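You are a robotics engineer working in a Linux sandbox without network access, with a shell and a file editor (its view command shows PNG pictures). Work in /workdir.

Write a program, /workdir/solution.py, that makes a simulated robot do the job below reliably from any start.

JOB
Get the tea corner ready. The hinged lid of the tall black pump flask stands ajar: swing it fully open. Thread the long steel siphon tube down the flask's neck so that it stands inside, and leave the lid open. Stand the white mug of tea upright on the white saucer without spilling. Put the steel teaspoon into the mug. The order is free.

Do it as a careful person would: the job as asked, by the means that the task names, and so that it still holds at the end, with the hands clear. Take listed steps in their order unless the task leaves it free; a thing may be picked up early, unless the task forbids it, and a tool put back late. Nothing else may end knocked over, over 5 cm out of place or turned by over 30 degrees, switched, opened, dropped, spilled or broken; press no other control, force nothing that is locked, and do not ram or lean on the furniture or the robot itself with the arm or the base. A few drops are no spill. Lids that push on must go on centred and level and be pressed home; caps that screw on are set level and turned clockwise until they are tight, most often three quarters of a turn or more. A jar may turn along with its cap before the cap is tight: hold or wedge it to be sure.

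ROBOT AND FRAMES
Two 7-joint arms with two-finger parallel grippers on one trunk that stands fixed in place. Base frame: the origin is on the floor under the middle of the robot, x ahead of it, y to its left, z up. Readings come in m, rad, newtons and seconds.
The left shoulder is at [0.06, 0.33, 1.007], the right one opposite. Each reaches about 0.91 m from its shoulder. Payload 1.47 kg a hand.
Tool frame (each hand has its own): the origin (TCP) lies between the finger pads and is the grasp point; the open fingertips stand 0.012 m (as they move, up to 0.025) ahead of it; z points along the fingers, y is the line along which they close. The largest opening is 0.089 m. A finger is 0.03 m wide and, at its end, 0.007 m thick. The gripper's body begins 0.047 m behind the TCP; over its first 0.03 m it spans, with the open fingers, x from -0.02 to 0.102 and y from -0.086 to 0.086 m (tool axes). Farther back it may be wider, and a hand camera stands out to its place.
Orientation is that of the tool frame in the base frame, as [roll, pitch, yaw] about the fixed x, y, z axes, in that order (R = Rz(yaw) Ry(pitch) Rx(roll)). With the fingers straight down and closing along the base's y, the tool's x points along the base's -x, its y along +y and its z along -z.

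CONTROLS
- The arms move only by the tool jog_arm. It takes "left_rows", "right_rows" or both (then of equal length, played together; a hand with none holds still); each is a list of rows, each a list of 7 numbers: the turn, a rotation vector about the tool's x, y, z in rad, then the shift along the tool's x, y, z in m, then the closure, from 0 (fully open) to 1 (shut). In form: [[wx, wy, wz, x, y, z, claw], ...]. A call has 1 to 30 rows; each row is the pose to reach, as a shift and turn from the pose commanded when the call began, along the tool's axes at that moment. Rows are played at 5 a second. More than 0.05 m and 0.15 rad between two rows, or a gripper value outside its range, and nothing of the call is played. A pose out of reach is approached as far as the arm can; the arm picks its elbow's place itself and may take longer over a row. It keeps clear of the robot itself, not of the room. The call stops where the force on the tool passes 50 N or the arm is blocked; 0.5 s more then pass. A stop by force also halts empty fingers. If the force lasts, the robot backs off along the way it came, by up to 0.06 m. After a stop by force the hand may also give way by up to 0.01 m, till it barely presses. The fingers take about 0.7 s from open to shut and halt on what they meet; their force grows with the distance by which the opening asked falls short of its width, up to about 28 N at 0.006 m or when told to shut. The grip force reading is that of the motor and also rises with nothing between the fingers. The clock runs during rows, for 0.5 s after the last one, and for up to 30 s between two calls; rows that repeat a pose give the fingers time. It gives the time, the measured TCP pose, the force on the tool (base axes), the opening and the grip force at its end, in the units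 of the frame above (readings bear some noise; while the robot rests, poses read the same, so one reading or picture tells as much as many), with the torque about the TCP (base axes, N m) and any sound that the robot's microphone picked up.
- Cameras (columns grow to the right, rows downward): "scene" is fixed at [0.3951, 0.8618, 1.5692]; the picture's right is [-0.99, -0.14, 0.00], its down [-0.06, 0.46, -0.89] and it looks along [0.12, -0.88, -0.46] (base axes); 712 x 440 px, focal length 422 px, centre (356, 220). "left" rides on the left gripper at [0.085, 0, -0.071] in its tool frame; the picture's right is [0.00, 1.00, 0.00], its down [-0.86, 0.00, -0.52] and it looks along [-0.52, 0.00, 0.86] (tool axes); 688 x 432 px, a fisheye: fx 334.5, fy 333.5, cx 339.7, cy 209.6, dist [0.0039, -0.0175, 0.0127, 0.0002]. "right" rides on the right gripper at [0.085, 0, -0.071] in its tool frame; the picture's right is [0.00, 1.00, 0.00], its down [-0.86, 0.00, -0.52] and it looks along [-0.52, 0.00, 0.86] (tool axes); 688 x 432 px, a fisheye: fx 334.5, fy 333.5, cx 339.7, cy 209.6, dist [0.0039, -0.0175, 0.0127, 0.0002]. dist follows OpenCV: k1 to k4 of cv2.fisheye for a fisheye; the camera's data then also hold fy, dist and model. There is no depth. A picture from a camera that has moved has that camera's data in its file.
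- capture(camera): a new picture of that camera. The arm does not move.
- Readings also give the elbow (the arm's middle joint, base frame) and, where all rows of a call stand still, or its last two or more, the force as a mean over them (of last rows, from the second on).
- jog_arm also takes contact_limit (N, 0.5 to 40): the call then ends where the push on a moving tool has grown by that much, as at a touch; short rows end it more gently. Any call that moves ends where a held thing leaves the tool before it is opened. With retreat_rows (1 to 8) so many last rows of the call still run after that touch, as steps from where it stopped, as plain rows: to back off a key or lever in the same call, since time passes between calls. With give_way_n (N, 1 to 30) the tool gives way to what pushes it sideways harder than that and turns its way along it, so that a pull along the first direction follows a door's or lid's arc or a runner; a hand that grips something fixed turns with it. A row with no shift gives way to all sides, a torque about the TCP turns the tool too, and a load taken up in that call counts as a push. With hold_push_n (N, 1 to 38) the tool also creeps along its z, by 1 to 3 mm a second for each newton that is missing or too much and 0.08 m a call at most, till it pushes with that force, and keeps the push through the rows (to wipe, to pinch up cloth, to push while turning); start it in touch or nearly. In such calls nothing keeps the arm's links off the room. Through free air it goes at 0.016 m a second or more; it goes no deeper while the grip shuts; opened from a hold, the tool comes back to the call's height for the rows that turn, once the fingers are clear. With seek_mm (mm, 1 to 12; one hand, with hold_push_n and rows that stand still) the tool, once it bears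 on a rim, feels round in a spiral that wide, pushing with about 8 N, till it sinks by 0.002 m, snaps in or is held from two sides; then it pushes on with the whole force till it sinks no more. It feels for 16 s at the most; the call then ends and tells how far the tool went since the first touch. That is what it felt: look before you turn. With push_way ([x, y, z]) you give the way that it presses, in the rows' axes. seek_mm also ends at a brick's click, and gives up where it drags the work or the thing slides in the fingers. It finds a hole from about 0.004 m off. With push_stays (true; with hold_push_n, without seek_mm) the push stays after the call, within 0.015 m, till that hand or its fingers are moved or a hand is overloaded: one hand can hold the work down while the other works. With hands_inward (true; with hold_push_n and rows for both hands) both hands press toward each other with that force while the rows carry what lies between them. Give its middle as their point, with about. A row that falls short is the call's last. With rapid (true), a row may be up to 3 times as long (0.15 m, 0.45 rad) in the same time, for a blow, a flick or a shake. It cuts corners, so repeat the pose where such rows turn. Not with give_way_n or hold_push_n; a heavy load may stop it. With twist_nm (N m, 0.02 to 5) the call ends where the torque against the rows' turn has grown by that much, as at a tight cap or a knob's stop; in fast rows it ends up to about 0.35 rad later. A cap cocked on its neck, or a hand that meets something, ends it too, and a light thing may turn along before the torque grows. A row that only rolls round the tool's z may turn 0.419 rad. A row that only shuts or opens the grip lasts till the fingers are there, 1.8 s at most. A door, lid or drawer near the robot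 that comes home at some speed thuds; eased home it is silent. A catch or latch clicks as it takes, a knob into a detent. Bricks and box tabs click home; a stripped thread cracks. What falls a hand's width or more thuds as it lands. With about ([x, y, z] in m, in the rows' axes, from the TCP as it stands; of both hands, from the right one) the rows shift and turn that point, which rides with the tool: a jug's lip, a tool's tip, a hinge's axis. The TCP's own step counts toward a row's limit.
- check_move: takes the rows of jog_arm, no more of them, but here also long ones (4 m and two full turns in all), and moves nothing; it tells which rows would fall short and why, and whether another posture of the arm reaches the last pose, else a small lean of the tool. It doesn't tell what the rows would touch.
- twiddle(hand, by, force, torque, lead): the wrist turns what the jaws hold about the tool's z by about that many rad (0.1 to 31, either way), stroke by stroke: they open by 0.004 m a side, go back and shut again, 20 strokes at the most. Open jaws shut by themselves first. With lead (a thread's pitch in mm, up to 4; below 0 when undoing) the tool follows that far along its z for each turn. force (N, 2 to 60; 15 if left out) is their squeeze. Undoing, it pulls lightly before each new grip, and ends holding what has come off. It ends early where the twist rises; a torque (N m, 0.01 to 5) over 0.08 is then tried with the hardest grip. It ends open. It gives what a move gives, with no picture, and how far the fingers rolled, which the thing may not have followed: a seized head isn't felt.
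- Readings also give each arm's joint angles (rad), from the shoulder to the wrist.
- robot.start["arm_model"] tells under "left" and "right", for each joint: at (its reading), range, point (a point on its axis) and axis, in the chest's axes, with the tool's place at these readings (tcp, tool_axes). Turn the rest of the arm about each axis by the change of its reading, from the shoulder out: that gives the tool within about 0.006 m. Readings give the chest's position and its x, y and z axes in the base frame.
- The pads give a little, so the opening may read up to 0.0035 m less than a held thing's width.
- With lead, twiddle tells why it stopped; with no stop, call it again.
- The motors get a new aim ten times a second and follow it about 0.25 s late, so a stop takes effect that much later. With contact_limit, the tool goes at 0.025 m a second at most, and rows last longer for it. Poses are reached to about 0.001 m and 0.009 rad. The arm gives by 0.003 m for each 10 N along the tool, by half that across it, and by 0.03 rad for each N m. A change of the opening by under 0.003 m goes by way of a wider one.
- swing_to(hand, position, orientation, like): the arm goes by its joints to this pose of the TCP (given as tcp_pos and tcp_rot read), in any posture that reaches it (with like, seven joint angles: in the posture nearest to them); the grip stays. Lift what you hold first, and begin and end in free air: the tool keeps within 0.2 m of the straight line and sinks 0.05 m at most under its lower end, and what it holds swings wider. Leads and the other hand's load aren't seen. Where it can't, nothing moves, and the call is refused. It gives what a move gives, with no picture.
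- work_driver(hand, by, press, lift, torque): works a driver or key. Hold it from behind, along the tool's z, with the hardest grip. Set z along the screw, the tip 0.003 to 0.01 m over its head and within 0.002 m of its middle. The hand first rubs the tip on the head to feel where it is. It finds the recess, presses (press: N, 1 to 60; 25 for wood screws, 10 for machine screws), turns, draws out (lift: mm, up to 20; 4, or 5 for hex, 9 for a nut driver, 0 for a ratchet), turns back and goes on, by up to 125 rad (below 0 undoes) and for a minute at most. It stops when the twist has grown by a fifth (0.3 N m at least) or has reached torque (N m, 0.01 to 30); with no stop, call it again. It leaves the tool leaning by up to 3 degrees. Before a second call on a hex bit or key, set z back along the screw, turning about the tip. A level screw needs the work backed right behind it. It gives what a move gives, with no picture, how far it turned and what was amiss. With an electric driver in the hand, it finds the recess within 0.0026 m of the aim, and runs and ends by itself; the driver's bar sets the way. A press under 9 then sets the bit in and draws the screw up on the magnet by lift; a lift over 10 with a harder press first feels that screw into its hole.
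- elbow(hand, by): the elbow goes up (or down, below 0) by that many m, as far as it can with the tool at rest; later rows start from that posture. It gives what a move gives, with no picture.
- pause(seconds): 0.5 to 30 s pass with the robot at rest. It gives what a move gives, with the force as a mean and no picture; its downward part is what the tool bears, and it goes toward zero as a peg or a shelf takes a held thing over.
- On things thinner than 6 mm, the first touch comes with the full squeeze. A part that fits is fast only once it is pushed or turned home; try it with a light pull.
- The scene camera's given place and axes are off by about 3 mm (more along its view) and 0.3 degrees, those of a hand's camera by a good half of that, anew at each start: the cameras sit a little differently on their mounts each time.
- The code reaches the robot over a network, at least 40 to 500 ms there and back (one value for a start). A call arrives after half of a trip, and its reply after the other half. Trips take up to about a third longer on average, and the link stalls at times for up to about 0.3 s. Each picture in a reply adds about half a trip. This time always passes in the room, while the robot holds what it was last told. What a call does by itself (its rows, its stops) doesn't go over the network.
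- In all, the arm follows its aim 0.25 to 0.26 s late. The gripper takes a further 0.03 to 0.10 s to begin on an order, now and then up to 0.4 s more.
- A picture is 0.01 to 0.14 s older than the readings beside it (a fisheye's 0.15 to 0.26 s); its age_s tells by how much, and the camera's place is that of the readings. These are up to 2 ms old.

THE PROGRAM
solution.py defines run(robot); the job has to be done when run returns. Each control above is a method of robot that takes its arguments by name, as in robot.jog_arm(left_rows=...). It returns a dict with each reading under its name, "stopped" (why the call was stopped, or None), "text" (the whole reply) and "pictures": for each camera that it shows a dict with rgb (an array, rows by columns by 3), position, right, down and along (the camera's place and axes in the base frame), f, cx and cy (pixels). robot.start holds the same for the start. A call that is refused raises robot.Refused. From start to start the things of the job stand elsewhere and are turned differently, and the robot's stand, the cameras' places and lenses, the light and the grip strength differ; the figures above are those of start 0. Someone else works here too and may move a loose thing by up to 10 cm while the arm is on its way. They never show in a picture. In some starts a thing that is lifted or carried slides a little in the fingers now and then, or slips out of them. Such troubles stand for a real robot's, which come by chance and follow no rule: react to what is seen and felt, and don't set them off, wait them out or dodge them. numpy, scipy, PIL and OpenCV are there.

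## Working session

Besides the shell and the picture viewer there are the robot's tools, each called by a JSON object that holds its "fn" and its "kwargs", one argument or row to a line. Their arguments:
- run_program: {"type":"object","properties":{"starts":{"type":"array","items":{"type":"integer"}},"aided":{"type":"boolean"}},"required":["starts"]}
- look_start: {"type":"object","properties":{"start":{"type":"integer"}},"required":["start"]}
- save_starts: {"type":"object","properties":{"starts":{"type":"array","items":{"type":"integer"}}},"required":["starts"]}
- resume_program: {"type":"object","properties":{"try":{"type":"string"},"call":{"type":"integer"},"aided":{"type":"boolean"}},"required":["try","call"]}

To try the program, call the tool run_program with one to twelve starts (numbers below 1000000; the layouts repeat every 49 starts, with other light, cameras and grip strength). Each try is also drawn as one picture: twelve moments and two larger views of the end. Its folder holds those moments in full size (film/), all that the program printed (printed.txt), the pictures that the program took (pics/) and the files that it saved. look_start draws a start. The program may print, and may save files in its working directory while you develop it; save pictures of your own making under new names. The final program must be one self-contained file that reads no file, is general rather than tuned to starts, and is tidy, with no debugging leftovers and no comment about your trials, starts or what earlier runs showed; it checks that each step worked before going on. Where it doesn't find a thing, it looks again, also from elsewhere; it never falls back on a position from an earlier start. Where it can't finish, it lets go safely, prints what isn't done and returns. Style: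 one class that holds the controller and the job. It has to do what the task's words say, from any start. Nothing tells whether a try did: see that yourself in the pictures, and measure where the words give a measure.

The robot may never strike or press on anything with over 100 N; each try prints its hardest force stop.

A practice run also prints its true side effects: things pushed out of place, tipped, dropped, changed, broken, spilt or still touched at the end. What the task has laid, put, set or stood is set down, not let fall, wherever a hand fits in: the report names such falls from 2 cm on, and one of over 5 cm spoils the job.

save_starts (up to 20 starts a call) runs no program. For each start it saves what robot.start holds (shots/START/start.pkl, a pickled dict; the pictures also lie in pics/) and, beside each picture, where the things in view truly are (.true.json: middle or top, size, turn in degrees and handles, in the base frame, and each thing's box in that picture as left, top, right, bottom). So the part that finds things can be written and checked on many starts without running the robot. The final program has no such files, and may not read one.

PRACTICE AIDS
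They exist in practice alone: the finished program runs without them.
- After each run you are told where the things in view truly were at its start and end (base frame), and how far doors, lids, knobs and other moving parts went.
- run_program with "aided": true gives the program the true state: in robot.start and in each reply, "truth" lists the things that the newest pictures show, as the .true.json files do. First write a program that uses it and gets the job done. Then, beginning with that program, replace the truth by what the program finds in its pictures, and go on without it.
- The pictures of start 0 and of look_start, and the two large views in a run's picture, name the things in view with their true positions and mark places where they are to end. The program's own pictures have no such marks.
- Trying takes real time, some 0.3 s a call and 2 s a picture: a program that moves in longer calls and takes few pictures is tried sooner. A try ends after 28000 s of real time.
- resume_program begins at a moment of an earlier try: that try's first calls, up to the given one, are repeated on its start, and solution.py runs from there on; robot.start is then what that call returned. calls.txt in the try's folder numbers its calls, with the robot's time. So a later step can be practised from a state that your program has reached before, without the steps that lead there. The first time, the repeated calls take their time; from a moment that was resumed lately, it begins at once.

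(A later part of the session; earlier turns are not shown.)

```bash
cd /workdir; wc -l dev/parts/*.py; cat dev/parts/0_head.py dev/parts/1_core.py
```

```text
  113 dev/parts/0_head.py
  455 dev/parts/1_core.py
  127 dev/parts/2a_sight.py
  166 dev/parts/2b_things.py
   52 dev/parts/2c_flask.py
   99 dev/parts/2d_track.py
   58 dev/parts/3a_take.py
  471 dev/parts/3b_job.py
 1541 total
"""Gets the tea corner ready: lid open, siphon in the flask, mug on the saucer, spoon in the mug."""
from contextlib import suppress
from types import SimpleNamespace

import cv2
import numpy as np
from scipy.spatial.transform import Rotation

HANDS = ("left", "right")
X, Y, Z = np.eye(3)
COUNTER, SINK = 0.900, 0.768

# The kitchen's fittings, measured from the corner where the counter's front edge meets the side wall.
# A solid is a box (x0, x1, y0, y1, z0, z1) or a post (x, y, radius, z0, z1).
ROOM = {
    "counter": [(0.0, 0.7, 0.0, 2.5, 0.0, COUNTER)],
    "walls": [(-1.5, 0.8, -0.3, -0.015, 0.0, 2.6), (0.0, 0.7, -0.1, 0.005, 0.0, 0.985), (0.56, 0.9, -0.3, 2.5, 0.0, 2.6)],
    "cabinet": [(-0.03, 0.7, -0.1, 0.335, 1.497, 2.6)],
    "tap": [(0.40, 0.6, 0.82, 1.17, COUNTER, 1.26)],
    "bottles": [(0.376, 0.534, 0.044, COUNTER, 1.13), (0.376, 0.534, 0.025, 1.13, 1.197),
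                (0.453, 0.608, 0.044, COUNTER, 1.197), (0.523, 0.503, 0.044, COUNTER, 1.197),
                (0.478, 0.700, 0.056, COUNTER, 1.125)],
    "unseen": [(0.0, 0.6, 0.0, 0.8, COUNTER, 1.0)],
}
# The parts of the counter that are looked over, one after another.
SPOTS = [(0.22, 0.66), (0.15, 0.36), (0.08, 0.56), (0.32, 0.42), (0.12, 0.14), (0.40, 0.20)]
# Where the granite ends: (from, to, way onto the granite, way off it).
GRANITE_BORDERS = [
    ((0.0, 0.03, 0.888), (0.0, 0.72, 0.888), (1, 0, 0.3), (-0.5, 0, -1)),
    ((0.02, -0.015, 0.983), (0.5, -0.015, 0.983), (0, 1, -0.5), (0, -0.5, 1)),
    ((0.07, SINK, COUNTER), (0.4, SINK, COUNTER), (0, -1, 0), (0, 1, 0)),
    ((0.027, 0.82, COUNTER), (0.027, 1.2, COUNTER), (-0.5, 0, 0), (1, 0, 0)),
]

# Balls that enclose the right arm, stretched upright: (link, x, y, z from the shoulder, radius).
ARM_BALLS = np.array([
    (1, 0, .095, 0, .055), (1, 0, .09, .12, .052), (1, 0, .045, .125, .054), (1, 0, 0, .14, .056),
    (1, 0, 0, .19, .052), (2, .02, 0, .24, .052), (2, .052, 0, .293, .056), (2, .052, -.045, .293, .05),
    (3, .052, -.09, .293, .05), (3, .012, -.095, .335, .044), (3, -.025, -.085, .38, .048),
    (3, -.025, -.04, .385, .048), (3, -.025, 0, .40, .05), (3, -.025, 0, .45, .046),
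    (4, -.025, 0, .50, .046), (4, -.025, -.04, .54, .044), (4, -.025, -.075, .585, .04),
    (4, -.025, -.07, .635, .046), (5, -.025, -.03, .635, .044), (5, -.025, 0, .635, .046),
    (5, -.065, 0, .635, .046)])
# Balls that enclose the hand's camera, its body and the wrist's end, in the tool frame.
HAND_BALLS = np.array([
    (.089, 0, -.088, .026), (.055, 0, -.11, .016), (-.041, 0, -.10, .026), (-.041, 0, -.118, .026),
    *[(x, y, -.057, .011) for x in (-.012, .012) for y in (-.041, -.014, .014, .041)],
    (0, 0, -.074, .025), (0, .029, -.074, .025), (0, -.029, -.074, .025), (0, .021, -.10, .033),
    (0, -.021, -.10, .033), (0, .011, -.135, .039), (0, -.011, -.135, .039), (0, 0, -.165, .044),
    (0, 0, -.205, .044), (0, 0, -.25, .048)])
CAMERA_AT = np.array([0.085, 0.0, -0.071])
CAMERA_SQUINT = 0.34
WIDEST = 0.089
FAR = 0.05
PIXEL = 0.00125
# How like a thing a spot looks: by chance, enough for a closer look, and beyond doubt.
CHANCE, LIKELY, SURE = 0.25, 0.42, 0.62
# What may stand between a camera and each thing, or be taken for it.
HIDERS = {"mug": ("bottles", "flask", "lid"), "saucer": ("bottles", "flask", "lid", "mug"),
          "siphon": ("bottles", "flask", "lid", "mug"), "spoon": ("bottles", "flask", "lid", "mug", "siphon")}

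# The flask, in a frame on the floor under its axis with x toward the spout; the lid, in a frame on its hinge.
FLASK = [(0, 0, .072, COUNTER, 1.148), (.06, .135, -.027, .027, 1.125, 1.177), (.023, .06, -.006, .006, 1.175, 1.193),
         (-.107, -.06, -.011, .011, .99, 1.13), (-.08, -.056, -.02, .02, 1.14, 1.187)]
LID = [(.068, 0, .067, 0, .04), (.068, 0, .024, -.014, .048), (.12, .165, -.027, .027, .005, .035),
       (.16, .198, -.022, .022, .005, .02)]
# Their outlines: (radius, z) of body, steel band, collar, lid and plunger; half the corners of handle, spout and beak.
FLASK_RINGS = [[(.071, .901), (.069, .92), (.0677, 1.01), (.0662, 1.1116)], [(.072, 1.1116), (.072, 1.13)],
               [(.0668, 1.13), (.0636, 1.1762)], [(.063, 0), (.063, .0274), (.0506, .039), (.032, .0434)],
               [(.0214, 0), (.0214, -.008)]]
FLASK_HALVES = [[(x, .0045, z) for x in xs for z in zs] for xs, zs in
                [((-.066, -.097), (.997, 1.005)), ((-.094, -.102), (1.002, 1.117)), ((-.066, -.097), (1.114, 1.122))]]
FLASK_HALVES += [[(x, y, z) for x, y, zs in sections for z in zs] for sections in
                 [[(.06, .025, (1.14, 1.1744)), (.1114, .0176, (1.14, 1.1744)), (.13, .011, (1.136, 1.1706))],
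                  [(.12, .027, (.0044, .03)), (.152, .021, (.006, .019)), (.194, .014, (.005,))]]]
HINGE = np.array([-0.068, 0.0, 1.179])
LID_OPEN, LID_SLACK = np.radians(95), np.radians(5)
NECK = 1.150

# The siphon, in a frame on its flange with z from the tip to the head: (z, radius) of balls that enclose it.
SIPHON_BALLS = np.array([(0, 0, z, r) for z, r in [(.016, .02), (-.006, .026), (-.02, .017)]]
                        + [(0, 0, z, .007) for z in np.linspace(-.04, -.205, 10)])
SIPHON_LENGTH, SIPHON_WIDTH, SIPHON_SEAT, SIPHON_OPENING = 0.2105, 0.047, 0.016, 0.064
SIPHON_LYING = (0, 0, 0.0245), Rotation.from_euler("y", 84.3, degrees=True).as_matrix()
# How far short of its seat the siphon may be let go where the hand does not fit in, and what that costs.
RISES = {0.008: 0.0, 0.016: 0.3, 0.03: 1.1, 0.045: 2.3, 0.06: 4.2, 0.08: 6.7, 0.11: 9.7}
MUG_RADIUS, MUG_HEIGHT, MUG_CARRY, MUG_PULL = 0.0385, 0.089, 0.042, 1.6
MUG_HANDLE = np.array([(.044, 0, .074), (.053, 0, .074), (.061, 0, .071), (.067, 0, .063), (.069, 0, .052),
                       (.069, 0, .042), (.066, 0, .032), (.059, 0, .025), (.05, 0, .021)])
MUG_BALLS = np.array([(0, 0, .03, .042), (0, 0, .06, .042), (.058, 0, .05, .024)])
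SAUCER_RADIUS, SAUCER_HEIGHT, SAUCER_FLOOR = 0.081, 0.021, 0.006
SPOON_LENGTH, SPOON_OPENING = 0.140, 0.036
SPOON_BALLS = np.array([(x, 0, .008, r) for x, r in [(-.06, .01), (-.02, .008), (.005, .008), (.03, .012), (.052, .018)]])
SHAPES = {"siphon": [(0, 0, 0.024, -0.025, 0.027), (0, 0, 0.005, -SIPHON_LENGTH, 0)],
          "mug": [(0, 0, MUG_RADIUS, 0, MUG_HEIGHT), (0.03, 0.079, -0.009, 0.009, 0.015, 0.085)],
          "saucer": [(0, 0, SAUCER_RADIUS, 0, SAUCER_HEIGHT)], "spoon": [(-0.07, 0.07, -0.014, 0.014, 0, 0.014)]}


class Trouble(Exception):
    """A step did not go as it should."""


class NoWay(Trouble):
    """No safe way was found for a move."""


class Lost(Trouble):
    """A thing is nowhere to be seen."""


class TeaCorner:
    """The controller and the job."""

    def __init__(self, robot):
        self.robot = robot
        self.now = robot.start
        self.rng = np.random.default_rng(0)
        self.chest = np.array(self.now["chest position"], float)
        self.chain = {hand: self.read_chain(hand) for hand in HANDS}
        self.aim = {hand: self.tool(hand) for hand in HANDS}
        self.claw = {hand: 0.0 for hand in HANDS}
        self.load = {hand: np.zeros((0, 4)) for hand in HANDS}
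        self.held, self.grip, self.width, self.trail = None, np.eye(4), 0.0, []
        self.solids, self.places, self.frames = {}, {}, {}
        self.scenes, self.lifted = [], set()
        self.corner, self.lid = np.zeros(3), 0.0
        self.resting = {hand: True for hand in HANDS}
        self.trunk = [self.post(-0.10, 0.0, 0.035, 0.7, 1.55), self.box(-0.14, 0.01, -0.09, 0.09, 1.49, 1.60),
                      self.box(-0.17, 0.17, -0.48, 0.48, 0.0, 0.745)]

    # ---------------------------------------------------------------- geometry

    @staticmethod
    def unit(v):
        v = np.asarray(v, float)
        return v / np.linalg.norm(v, axis=-1, keepdims=True)

    @staticmethod
    def mesh(*choices):
        """All combinations of the choices, as one flat array for each."""
        return [part.ravel() for part in np.meshgrid(*choices)]

    @staticmethod
    def bearing(angle):
        return np.stack([np.cos(angle), np.sin(angle), np.zeros_like(angle, float)], -1)

    @staticmethod
    def pose(place=(0, 0, 0), axes=np.eye(3)):
        """4 x 4 poses from places and rotation matrices."""
        place = np.asarray(place, float)
        T = np.zeros(np.broadcast_shapes(place.shape[:-1], axes.shape[:-2]) + (4, 4))
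        T[..., :3, :3], T[..., :3, 3], T[..., 3, 3] = axes, place, 1
        return T

    @staticmethod
    def spin(axis, angle):
        """Rotation matrices about unit axes."""
        turn = np.asarray(angle, float)[..., None] * axis
        return Rotation.from_rotvec(turn.reshape(-1, 3)).as_matrix().reshape(turn.shape + (3,))

    @classmethod
    def facing(cls, heading, pitch, roll=0.0):
        """Tool axes with the fingers at this heading and pitch below level; at no roll the camera is beneath."""
        return cls.spin(Z, heading) @ cls.spin(Y, np.asarray(pitch) + np.pi / 2) @ cls.spin(Z, roll)

    @staticmethod
    def shifted(T, by):
        T = np.array(T, float)
        T[..., :3, 3] += by
        return T

    @staticmethod
    def carry(T, points):
        """Points of a pose's own frame, in the base frame."""
        return np.asarray(points, float) @ np.swapaxes(T[..., :3, :3], -1, -2) + (
            T[..., None, :3, 3] if T.ndim > 2 else T[:3, 3])

    @staticmethod
    def apart(A, B):
        """Distance and angle between two poses."""
        cosine = (np.trace(A[:3, :3].T @ B[:3, :3]) - 1) / 2
        return np.linalg.norm(A[:3, 3] - B[:3, 3]), np.arccos(np.clip(cosine, -1, 1))

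    @classmethod
    def between(cls, A, B, count):
        """Evenly spaced poses after A, ending at B."""
        turn = Rotation.from_matrix(A[:3, :3].T @ B[:3, :3]).as_rotvec()
        part = np.arange(1, count + 1)[:, None] / count
        poses = np.tile(np.eye(4), (count, 1, 1))
        poses[:, :3, :3] = A[:3, :3] @ Rotation.from_rotvec(part * turn).as_matrix()
        poses[:, :3, 3] = A[:3, 3] + part * (B[:3, 3] - A[:3, 3])
        return poses

    @classmethod
    def trace(cls, poses, step, turn):
        """The way through these poses in short steps, without its first pose."""
        parts = []
        for A, B in zip(poses[:-1], poses[1:]):
            distance, angle = cls.apart(A, B)
            parts.append(cls.between(A, B, int(np.ceil(max(distance / step, angle / turn, 1.0) - 1e-6))))
        return np.concatenate(parts)

    def climb(self, score, rows, spread, rounds, brood, shrink=0.8):
        """Betters each row of parameters by random steps that shrink; gives the rows and their scores, best first."""
        rows, values, each = np.array(rows, float), score(rows), np.arange(len(rows))
        for k in range(rounds):
            steps = self.rng.normal(0, 1, (len(rows), brood, rows.shape[1])) * self.rng.uniform(0.2, 1.2, (brood, 1))
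            tries = rows[:, None] + steps * spread * shrink ** k
            scores = score(tries.reshape(-1, rows.shape[1])).reshape(len(rows), brood)
            better = scores.max(1) > values
            rows[better], values[better] = tries[each, scores.argmax(1)][better], scores.max(1)[better]
        order = np.argsort(-values)
        return rows[order], values[order]

    # ---------------------------------------------------------------- solids to keep clear of

    @classmethod
    def box(cls, x0, x1, y0, y1, z0, z1, frame=np.eye(4)):
        low, high = np.array([x0, y0, z0]), np.array([x1, y1, z1])
        return frame @ cls.pose((low + high) / 2), (high - low) / 2, None

    @classmethod
    def post(cls, x, y, radius, z0, z1, frame=np.eye(4), bore=None):
        middle = 0.0 if bore is None else (radius + bore) / 2
        return frame @ cls.pose((x, y, (z0 + z1) / 2)), np.array([radius - middle, (z1 - z0) / 2]), middle

    @staticmethod
    def gap(solids, centres, radii):
        """For each group of balls, the distance to the nearest solid, up to FAR."""
        groups = np.ascontiguousarray(centres.reshape(-1, *centres.shape[-2:]).T, np.float32)
        radii, least = np.float32(radii)[:, None], np.full(groups.shape[2], FAR)
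        low, high = (groups - radii).min(1).T - FAR, (groups + radii).max(1).T + FAR
        for frame, half, middle in solids:
            extent = np.abs(frame[:3, :3]) @ (half if middle is None else half[[0, 0, 1]] + (middle, middle, 0))
            near = ((low < frame[:3, 3] + extent) & (high > frame[:3, 3] - extent)).all(1)
            if near.any():
                x, y, z = np.float32(frame[:3, :3].T) @ (groups[..., near].reshape(3, -1) - np.float32(frame[:3, 3:]))
                sides = (x, y, z) if middle is None else (np.sqrt(x * x + y * y) - float(middle), z)
                parts = [np.abs(side) - float(size) for side, size in zip(sides, half)]
                outside = np.sqrt(sum(np.maximum(part, 0) ** 2 for part in parts))
                gaps = (outside + np.minimum(np.maximum.reduce(parts), 0)).reshape(len(radii), -1) - radii
                least[near] = np.minimum(least[near], gaps.min(0))
        return least.reshape(centres.shape[:-2])

    def scenery(self, skip=()):
        return [solid for name, solids in self.solids.items() if name not in skip for solid in solids]

    @classmethod
    def build(cls, shape, frame=np.eye(4)):
        return [(cls.box if len(sizes) == 6 else cls.post)(*sizes, frame) for sizes in shape]

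    # ---------------------------------------------------------------- the arms' model

    def read_chain(self, hand):
        """The arm's joint lines, tool pose and balls with all joints at zero."""
        model = self.now["arm_model"][hand]
        lines = np.stack([np.c_[self.unit(model["axis"]), np.zeros(7)], np.c_[model["point"] + self.chest, np.ones(7)]], 2)
        links = self.links(self.twists(lines), -np.array([model["at"]]))[0]
        tool = self.pose(model["tcp"] + self.chest, Rotation.from_matrix(np.transpose(model["tool_axes"])).as_matrix())
        lines = links @ lines
        return SimpleNamespace(
            lines=lines, twists=self.twists(lines), tool=links[6] @ tool, range=np.array(model["range"]),
            base=lines[0, :3, 1], shoulder=lines[1, :3, 1],
            balls=lines[0, :3, 1] + ARM_BALLS[:, 1:4] * (1, 1 if hand == "right" else -1, 1))

    @staticmethod
    def twists(lines):
        twists = np.zeros((len(lines), 4, 4))
        twists[:, :3, :3] = np.cross(np.eye(3), lines[:, None, :3, 0])
        twists[:, :3, 3] = np.cross(lines[:, :3, 1], lines[:, :3, 0])
        return twists

    @staticmethod
    def links(twists, q):
        """How far each link has moved from the posture of these twists, for rows of joint angles."""
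        terms = np.stack([np.broadcast_to(np.eye(4), twists.shape), twists, twists @ twists], 1).reshape(7, 3, 16)
< truncated lines 287-323 >
... postures.append(q)
        return np.stack(postures, 1), good

    def slack(self, hand, q):
        """How far the joints are from their ends, the elbow from being stretched, shoulder and wrist from locking."""
        limits, unlocked = self.chain[hand].range, np.hypot(np.sin(q[..., [1, 5]]), np.cos(q[..., [2, 4]]))
        margins = q - limits[:, 0], limits[:, 1] - q, q[..., [3]] - 0.50, 2 * unlocked - (0.5, 0.25)
        return np.concatenate(margins, -1).min(-1)

    def spare_reach(self, poses, hands=HANDS):
        """Roughly how much farther than to these tool poses the nearest of these hands could reach."""
        wrists = poses[..., :3, 3] - 0.246 * poses[..., :3, 2]
        return 0.71 - np.min([np.linalg.norm(wrists - self.chain[hand].shoulder, axis=-1) for hand in hands], 0)

    @staticmethod
    def fingertip(opening):
        """How far the fingertips stand ahead of the TCP at this opening."""
        return np.sqrt(0.055 ** 2 - (opening / 2 - 0.009) ** 2) - 0.0295

    def finger_balls(self, opening):
        tip, half, part = self.fingertip(opening), opening / 2, max(opening, 0.0) / WIDEST
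        balls = [(x, half + 0.0035, tip - back, 0.0045) for x, back in
                 ((-0.011, 0.004), (0, 0.004), (0.011, 0.004), (-0.011, 0.014), (0.011, 0.014))]
        balls += [(x, half + 0.007, tip - back, 0.009) for x in (-0.007, 0.007) for back in (0.022, 0.036)]
        knuckle = np.array([0, 0.043 + 0.034 * part ** 0.75, -0.040 - 0.028 * part ** 1.6, 0.012])
        balls += [knuckle, (knuckle + (0, half + 0.007, tip - 0.046, 0.014)) / 2]
        return np.concatenate([np.array(balls) * (1, side, 1, 1) for side in (-1, 1)])

    def bare_balls(self, opening):
        return np.concatenate([HAND_BALLS, self.finger_balls(opening)])

    def hand_balls(self, hand):
        return np.concatenate([self.bare_balls(self.opening(hand)), self.load[hand]])

    def hand_gap(self, poses, balls, solids):
        return self.gap(solids, self.carry(poses, balls[:, :3]), balls[:, 3])

    def arm_balls(self, hand, q):
        chain = self.chain[hand]
        links = self.links(chain.twists, q)
        moved = links[:, ARM_BALLS[:, 0].astype(int), :3]
        return (moved[..., :3] @ chain.balls[..., None])[..., 0] + moved[..., 3], links[:, 6] @ chain.tool

    def limb(self, hand, laden=True):
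        """Centres and radii of the balls that enclose an arm and its hand as they stand."""
        balls = self.hand_balls(hand) if laden else self.bare_balls(self.opening(hand))
        arm = self.arm_balls(hand, self.joints(hand)[None])[0][0]
        return np.r_[arm, self.carry(self.tool(hand), balls[:, :3])], np.r_[ARM_BALLS[:, 4], balls[:, 3] + 0.002]

    @staticmethod
    def ball_gap(centres, radii, others, other_radii):
        """For each group of balls, the distance to the nearest of the other balls."""
        centres, others = np.float32(centres), np.float32(others)
        gaps = centres @ np.swapaxes(-2 * others, -1, -2)
        gaps += (centres ** 2).sum(-1)[..., None] + 1e-5
        gaps += (others ** 2).sum(-1)[..., None, :]
        return (np.sqrt(gaps, out=gaps) - np.float32(radii[:, None] + other_radii)).min((1, 2))

    def arm_gap(self, hand, q, balls, solids, alone=False):
        """The arm's least distance to the solids, and that of arm and hand to the robot itself."""
        arm, tool = self.arm_balls(hand, q)
        grip, upper = self.carry(tool, balls[:, :3]), ARM_BALLS[:, 0] < 4
        centres, radii = np.concatenate([arm, grip], 1), np.r_[ARM_BALLS[:, 4], balls[:, 3]]
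        columns = [self.post(*chain.base[:2], 0.065, 0.7, 1.06) for chain in self.chain.values()]
        body = [self.gap(self.trunk, centres, radii) - 0.01, self.gap(columns, centres[:, 5:], radii[5:]),
                self.ball_gap(grip, balls[:, 3], arm[:, upper], ARM_BALLS[upper, 4]),
                self.ball_gap(grip[:, :1], balls[:1, 3], arm[:, ~upper], ARM_BALLS[~upper, 4]) + 0.01]
        if not alone:
            body.append(self.ball_gap(centres, radii, *self.limb(self.other(hand))))
        return np.minimum(self.gap(solids, arm, ARM_BALLS[:, 4]), np.minimum.reduce(body) - 0.015)

    # ---------------------------------------------------------------- planning

    def rate(self, hand, along, balls, alone=False):
        """The worth of runs of postures, from the room and the joint travel that they leave, and which are safe."""
        room = self.arm_gap(hand, along.reshape(-1, 7), balls, self.scenery(), alone).reshape(along.shape[:2]).min(1)
        slack = self.slack(hand, along).min(1)
        return np.minimum(room, 0.035) / 0.035 + np.minimum(slack, 0.35) / 0.35, (room > 0.003) & (slack > 0.04)

    def postures(self, hand, ways, balls, alone=False):
        """First postures from which the arm can follow these tool ways: the ways' indices, postures and worths."""
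        limits, seeds = self.chain[hand].range, int(np.clip(1200 // max(len(ways), 1), 8, 200))
        q = self.rng.uniform(limits[:, 0] * 0.8, limits[:, 1] * 0.8, (len(ways), seeds, 7))
        q[:, :seeds // 2] = self.joints(hand) + self.rng.normal(0, 0.5, (len(ways), seeds // 2, 7))
        q[:, 0] = self.joints(hand)
        index = np.repeat(np.arange(len(ways)), seeds)
        q, met = self.solve(hand, q.reshape(-1, 7), ways[index, 0], 25)
        met &= self.slack(hand, q) > 0.04
        met[met] = self.rate(hand, q[met, None], balls, alone)[1]
        along, good = self.follow(hand, q[met], ways[index[met]])
        index, along = index[met][good], along[good]
        worth, safe = self.rate(hand, along, balls, alone)
        return index[safe], along[safe, 0], worth[safe]

    def routes(self, hand, goals, bends, ways, balls):
        """Tool routes toward the goal postures, with their worths and which are safe.

        A row of bends bows a route in joint space, and shifts the tool early, midway and late.
        A load is best kept low, and the higher it is, the farther from the counter's edge and the sink.
        """
        start, own, part = self.joints(hand), self.hand_balls(hand), np.linspace(0, 1, 41)
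        done = np.interp(part, (0, 0.12, 0.88, 1), (0, 0.04, 0.96, 1))[:, None]
        q = start + done * (goals[:, None] - start) + np.sin(np.pi * done) * bends[:, None, :7]
        shifts = np.array([np.interp(part, (0, 0.15, 0.5, 0.85, 1), knot) for knot in np.eye(5)[1:4]]).T
        poses = self.shifted(self.tool_at(hand, q.reshape(-1, 7)).reshape(len(goals), -1, 4, 4),
                             0.15 * shifts @ bends[:, 7:].reshape(-1, 3, 3))
        gaps, places = self.hand_gap(poses, own, self.scenery()), poses[..., :3, 3]
        need = np.minimum.reduce([np.full(gaps.shape, 0.022)] + [
            np.minimum(gaps[:, [end]] - 0.003, 0.010) + 0.06 * np.linalg.norm(places - places[:, [end]], axis=-1)
            for end in (0, -1)])
        lack = np.maximum(need - gaps, 0)
        along, good = self.follow(hand, np.tile(start, (len(goals), 1)), np.concatenate([poses[:, 1:], ways[:, 1:]], 1))
        (going, clear), (there, safe) = self.rate(hand, along[:, 3:39:2], own), self.rate(hand, along[:, 39:], balls)
        worth = (there + 0.4 * (going - 2) - 0.1 * np.linalg.norm(np.diff(along[:, :40], axis=1), axis=-1).sum(1)
                 - 30 * lack.max(1) - 100 * lack.mean(1) - 1.0 * ~good)
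        if len(self.load[hand]):
            x, y, z = np.moveaxis(self.carry(poses, self.load[hand][:1, :3])[:, :, 0] - self.corner, -1, 0)
            brink = 0.06 + 0.45 * (z - COUNTER)
            worth -= (30 * np.maximum(brink - x, 0) + 15 * np.maximum(brink + y - SINK, 0) + 3 * (z - z[:, :1])).mean(1)
        return poses[:, 1:], worth, good & clear & safe & ~lack.any(1)

    def plan(self, hand, ways, merit, balls):
        """Picks one of the tool ways and breeds a free route to its start: (way's index, route), or None."""
        balls, best, bred = self.hand_balls(hand) if balls is None else balls, None, []
        index, goals, hope = self.postures(hand, ways, balls)
        merit = merit[index]
        hope = hope + merit - 0.1 * np.linalg.norm(goals - self.joints(hand), axis=1)
        order = np.argsort(-hope)
        backs = np.zeros((len(order), 16))
        backs[:, 7:10], backs[:, 13:] = -0.3 * self.aim[hand][:3, 2], -0.5 * ways[index, 0, :3, 2]
        tries = [(goal, backs[goal] * back) for goal in order[:32] for back in (0, 1)]
        for generation in range(20 if len(order) else 0):
            picked, bends = (np.array(part) for part in zip(*tries))
            routes, worth, safe = self.routes(hand, goals[picked], bends, ways[index[picked]], balls)
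            worth += merit[picked]
            k = np.argmax(worth + 1000 * safe)
            if safe[k] and (best is None or worth[k] > best[0]):
                best = worth[k], index[picked[k]], routes[k]
            if best and best[0] > hope.max() - 0.3 - 0.15 * generation:
                break
            bred = sorted(bred + list(zip(worth + safe, tries)), key=lambda entry: -entry[0])[:12]
            tries = [(goal, bend + self.rng.normal(0, spread, 16) * (self.rng.random(16) < 0.5))
                     for _, (goal, bend) in bred for spread in (0.1, 0.2, 0.3, 0.5)]
            tries += [(goal, backs[goal] + self.rng.normal(0, 0.3, 16)) for goal in self.rng.choice(order[:200], 16)]
        return best and best[1:]

    # ---------------------------------------------------------------- readings and moves

    @staticmethod
    def other(hand):
        return "left" if hand == "right" else "right"

    def tool(self, hand):
        return self.pose(self.now[hand + "_tcp_pos"], Rotation.from_euler("xyz", self.now[hand + "_tcp_rot"]).as_matrix())

    def joints(self, hand):
        return np.array(self.now[hand + "_joint angles"], float)

    def opening(self, hand):
        return float(self.now[hand + "_opening"])

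    def settle(self, hand, reply, aim):
        """Takes a move's readings; tells whether the hand got where it was sent."""
        self.now = reply
        self.resting[hand] = False
        distance, angle = self.apart(aim, self.tool(hand))
        close = not reply["stopped"] and distance < 0.004 and angle < 0.03
        self.aim[hand] = aim if close else self.tool(hand)
        if len(self.load[hand]) and self.claw[hand] == 1 and self.opening(hand) < 0.3 * self.width:
            name = self.release(hand)
            self.set_fingers(hand, 0.01)
            raise Trouble(f"the {name} slipped out of the fingers")
        return not reply["stopped"] and distance < 0.012 and angle < 0.08

    def jog(self, hand, poses, step=0.03, turn=0.12, **options):
        """Moves the tool straight from pose to pose; tells whether it arrived without a stop."""
        way = self.trace([self.aim[hand], *poses], step, turn)
        for part in np.array_split(way, int(np.ceil(len(way) / 30))):
            own = np.linalg.inv(self.aim[hand]) @ part
            rows = np.c_[Rotation.from_matrix(own[:, :3, :3]).as_rotvec(), own[:, :3, 3],
                         np.full(len(own), self.claw[hand])]
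            arrived = self.settle(hand, self.robot.jog_arm(**{hand + "_rows": rows.tolist()}, **options), part[-1])
            if len(self.load[hand]):
                self.trail += list(part[:1 + np.argmin([sum(self.apart(pose, self.aim[hand])) for pose in part])])
            if not arrived:
                return False
        return True

    def set_fingers(self, hand, opening):
        claw = float(np.clip(1 - opening / WIDEST, 0, 1))
        if claw != self.claw[hand]:
            self.claw[hand] = claw
            self.jog(hand, [self.aim[hand]] * 2)

    def move(self, hand, poses, step=0.03, turn=0.12):
        if not self.jog(hand, poses, step, turn):
            raise Trouble(f"the {hand} hand did not get where it was sent ({self.now['stopped'] or 'out of reach'})")

    def travel(self, hand, route):
        """Follows a planned route, gently with a load, leaving out poses that lie too close together."""
        kept, (step, turn) = [self.aim[hand]], (0.025, 0.1) if len(self.load[hand]) else (0.04, 0.13)
        for pose, after in zip(route[:-1], route[1:]):
            distance, angle = self.apart(kept[-1], after)
            if distance > step or angle > turn:
                kept.append(pose)
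        self.move(hand, kept[1:] + [route[-1]], step, turn)

    def ease(self, hand, poses, limit, step=0.005):
        """Moves the tool slowly and stops at a touch; tells how far short of the last pose it ends."""
        self.jog(hand, poses, step, 0.05, contact_limit=limit)
        return self.apart(self.aim[hand], poses[-1])[0]

    def prospects(self, hand, ways, balls):
        """Each way's worth for this hand if the other arm makes room; -inf where it cannot follow."""
        best = np.full(len(ways), -np.inf)
        index, _, worth = self.postures(hand, ways, balls, alone=True)
        np.maximum.at(best, index, worth)
        return best

    def bring(self, hand, ways, merit, purpose, balls=None):
        """Brings this hand to the start of one of the ways; gives the way's index."""
        found = self.plan(hand, ways, merit, balls)
        if not found:
            raise NoWay(f"no safe way found {purpose}")
        self.travel(hand, found[1])
        return found[0]

    def approach(self, ways, merits, opening, purpose):
        """Brings either hand to the start of one of the ways, by their merits for each; gives the hand and the way's index."""
        balls = self.bare_balls(opening)
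        worth = {hand: np.max(merits[hand] + self.prospects(hand, ways, balls), initial=-np.inf) - 0.3 * self.resting[hand]
                 for hand in merits}
        for hand in sorted(worth, key=worth.get, reverse=True):
            if np.isfinite(worth[hand]):
                if not self.held:
                    self.rest(self.other(hand))
                if opening < self.opening(hand):
                    self.set_fingers(hand, opening)
                usable = np.flatnonzero(np.isfinite(merits[hand]))
                with suppress(NoWay):
                    k = self.bring(hand, ways[usable], merits[hand][usable], purpose, balls)
                    self.set_fingers(hand, opening)
                    return hand, usable[k]
        raise NoWay(f"no safe way found {purpose}")

    def rest(self, hand):
        """Parks a hand on its own side, off the counter."""
        if self.resting[hand]:
            return
        rand, side = self.rng.uniform, 1 if hand == "left" else -1
        places = rand((0.05, 0.3, 1.05), (0.32, 0.65, 1.3), (200, 3)) * (1, side, 1)
        poses = self.pose(places, self.facing(rand(-np.pi, np.pi, 200), rand(1.2, np.pi / 2, 200)))
        poses = poses[self.hand_gap(poses, self.hand_balls(hand), self.scenery()) > 0.04]
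        with suppress(NoWay):
            self.bring(hand, poses[:, None], 8 * np.minimum(self.corner[0] - 0.12 - poses[:, 0, 3], 0), "to rest")
            self.resting[hand] = True
```

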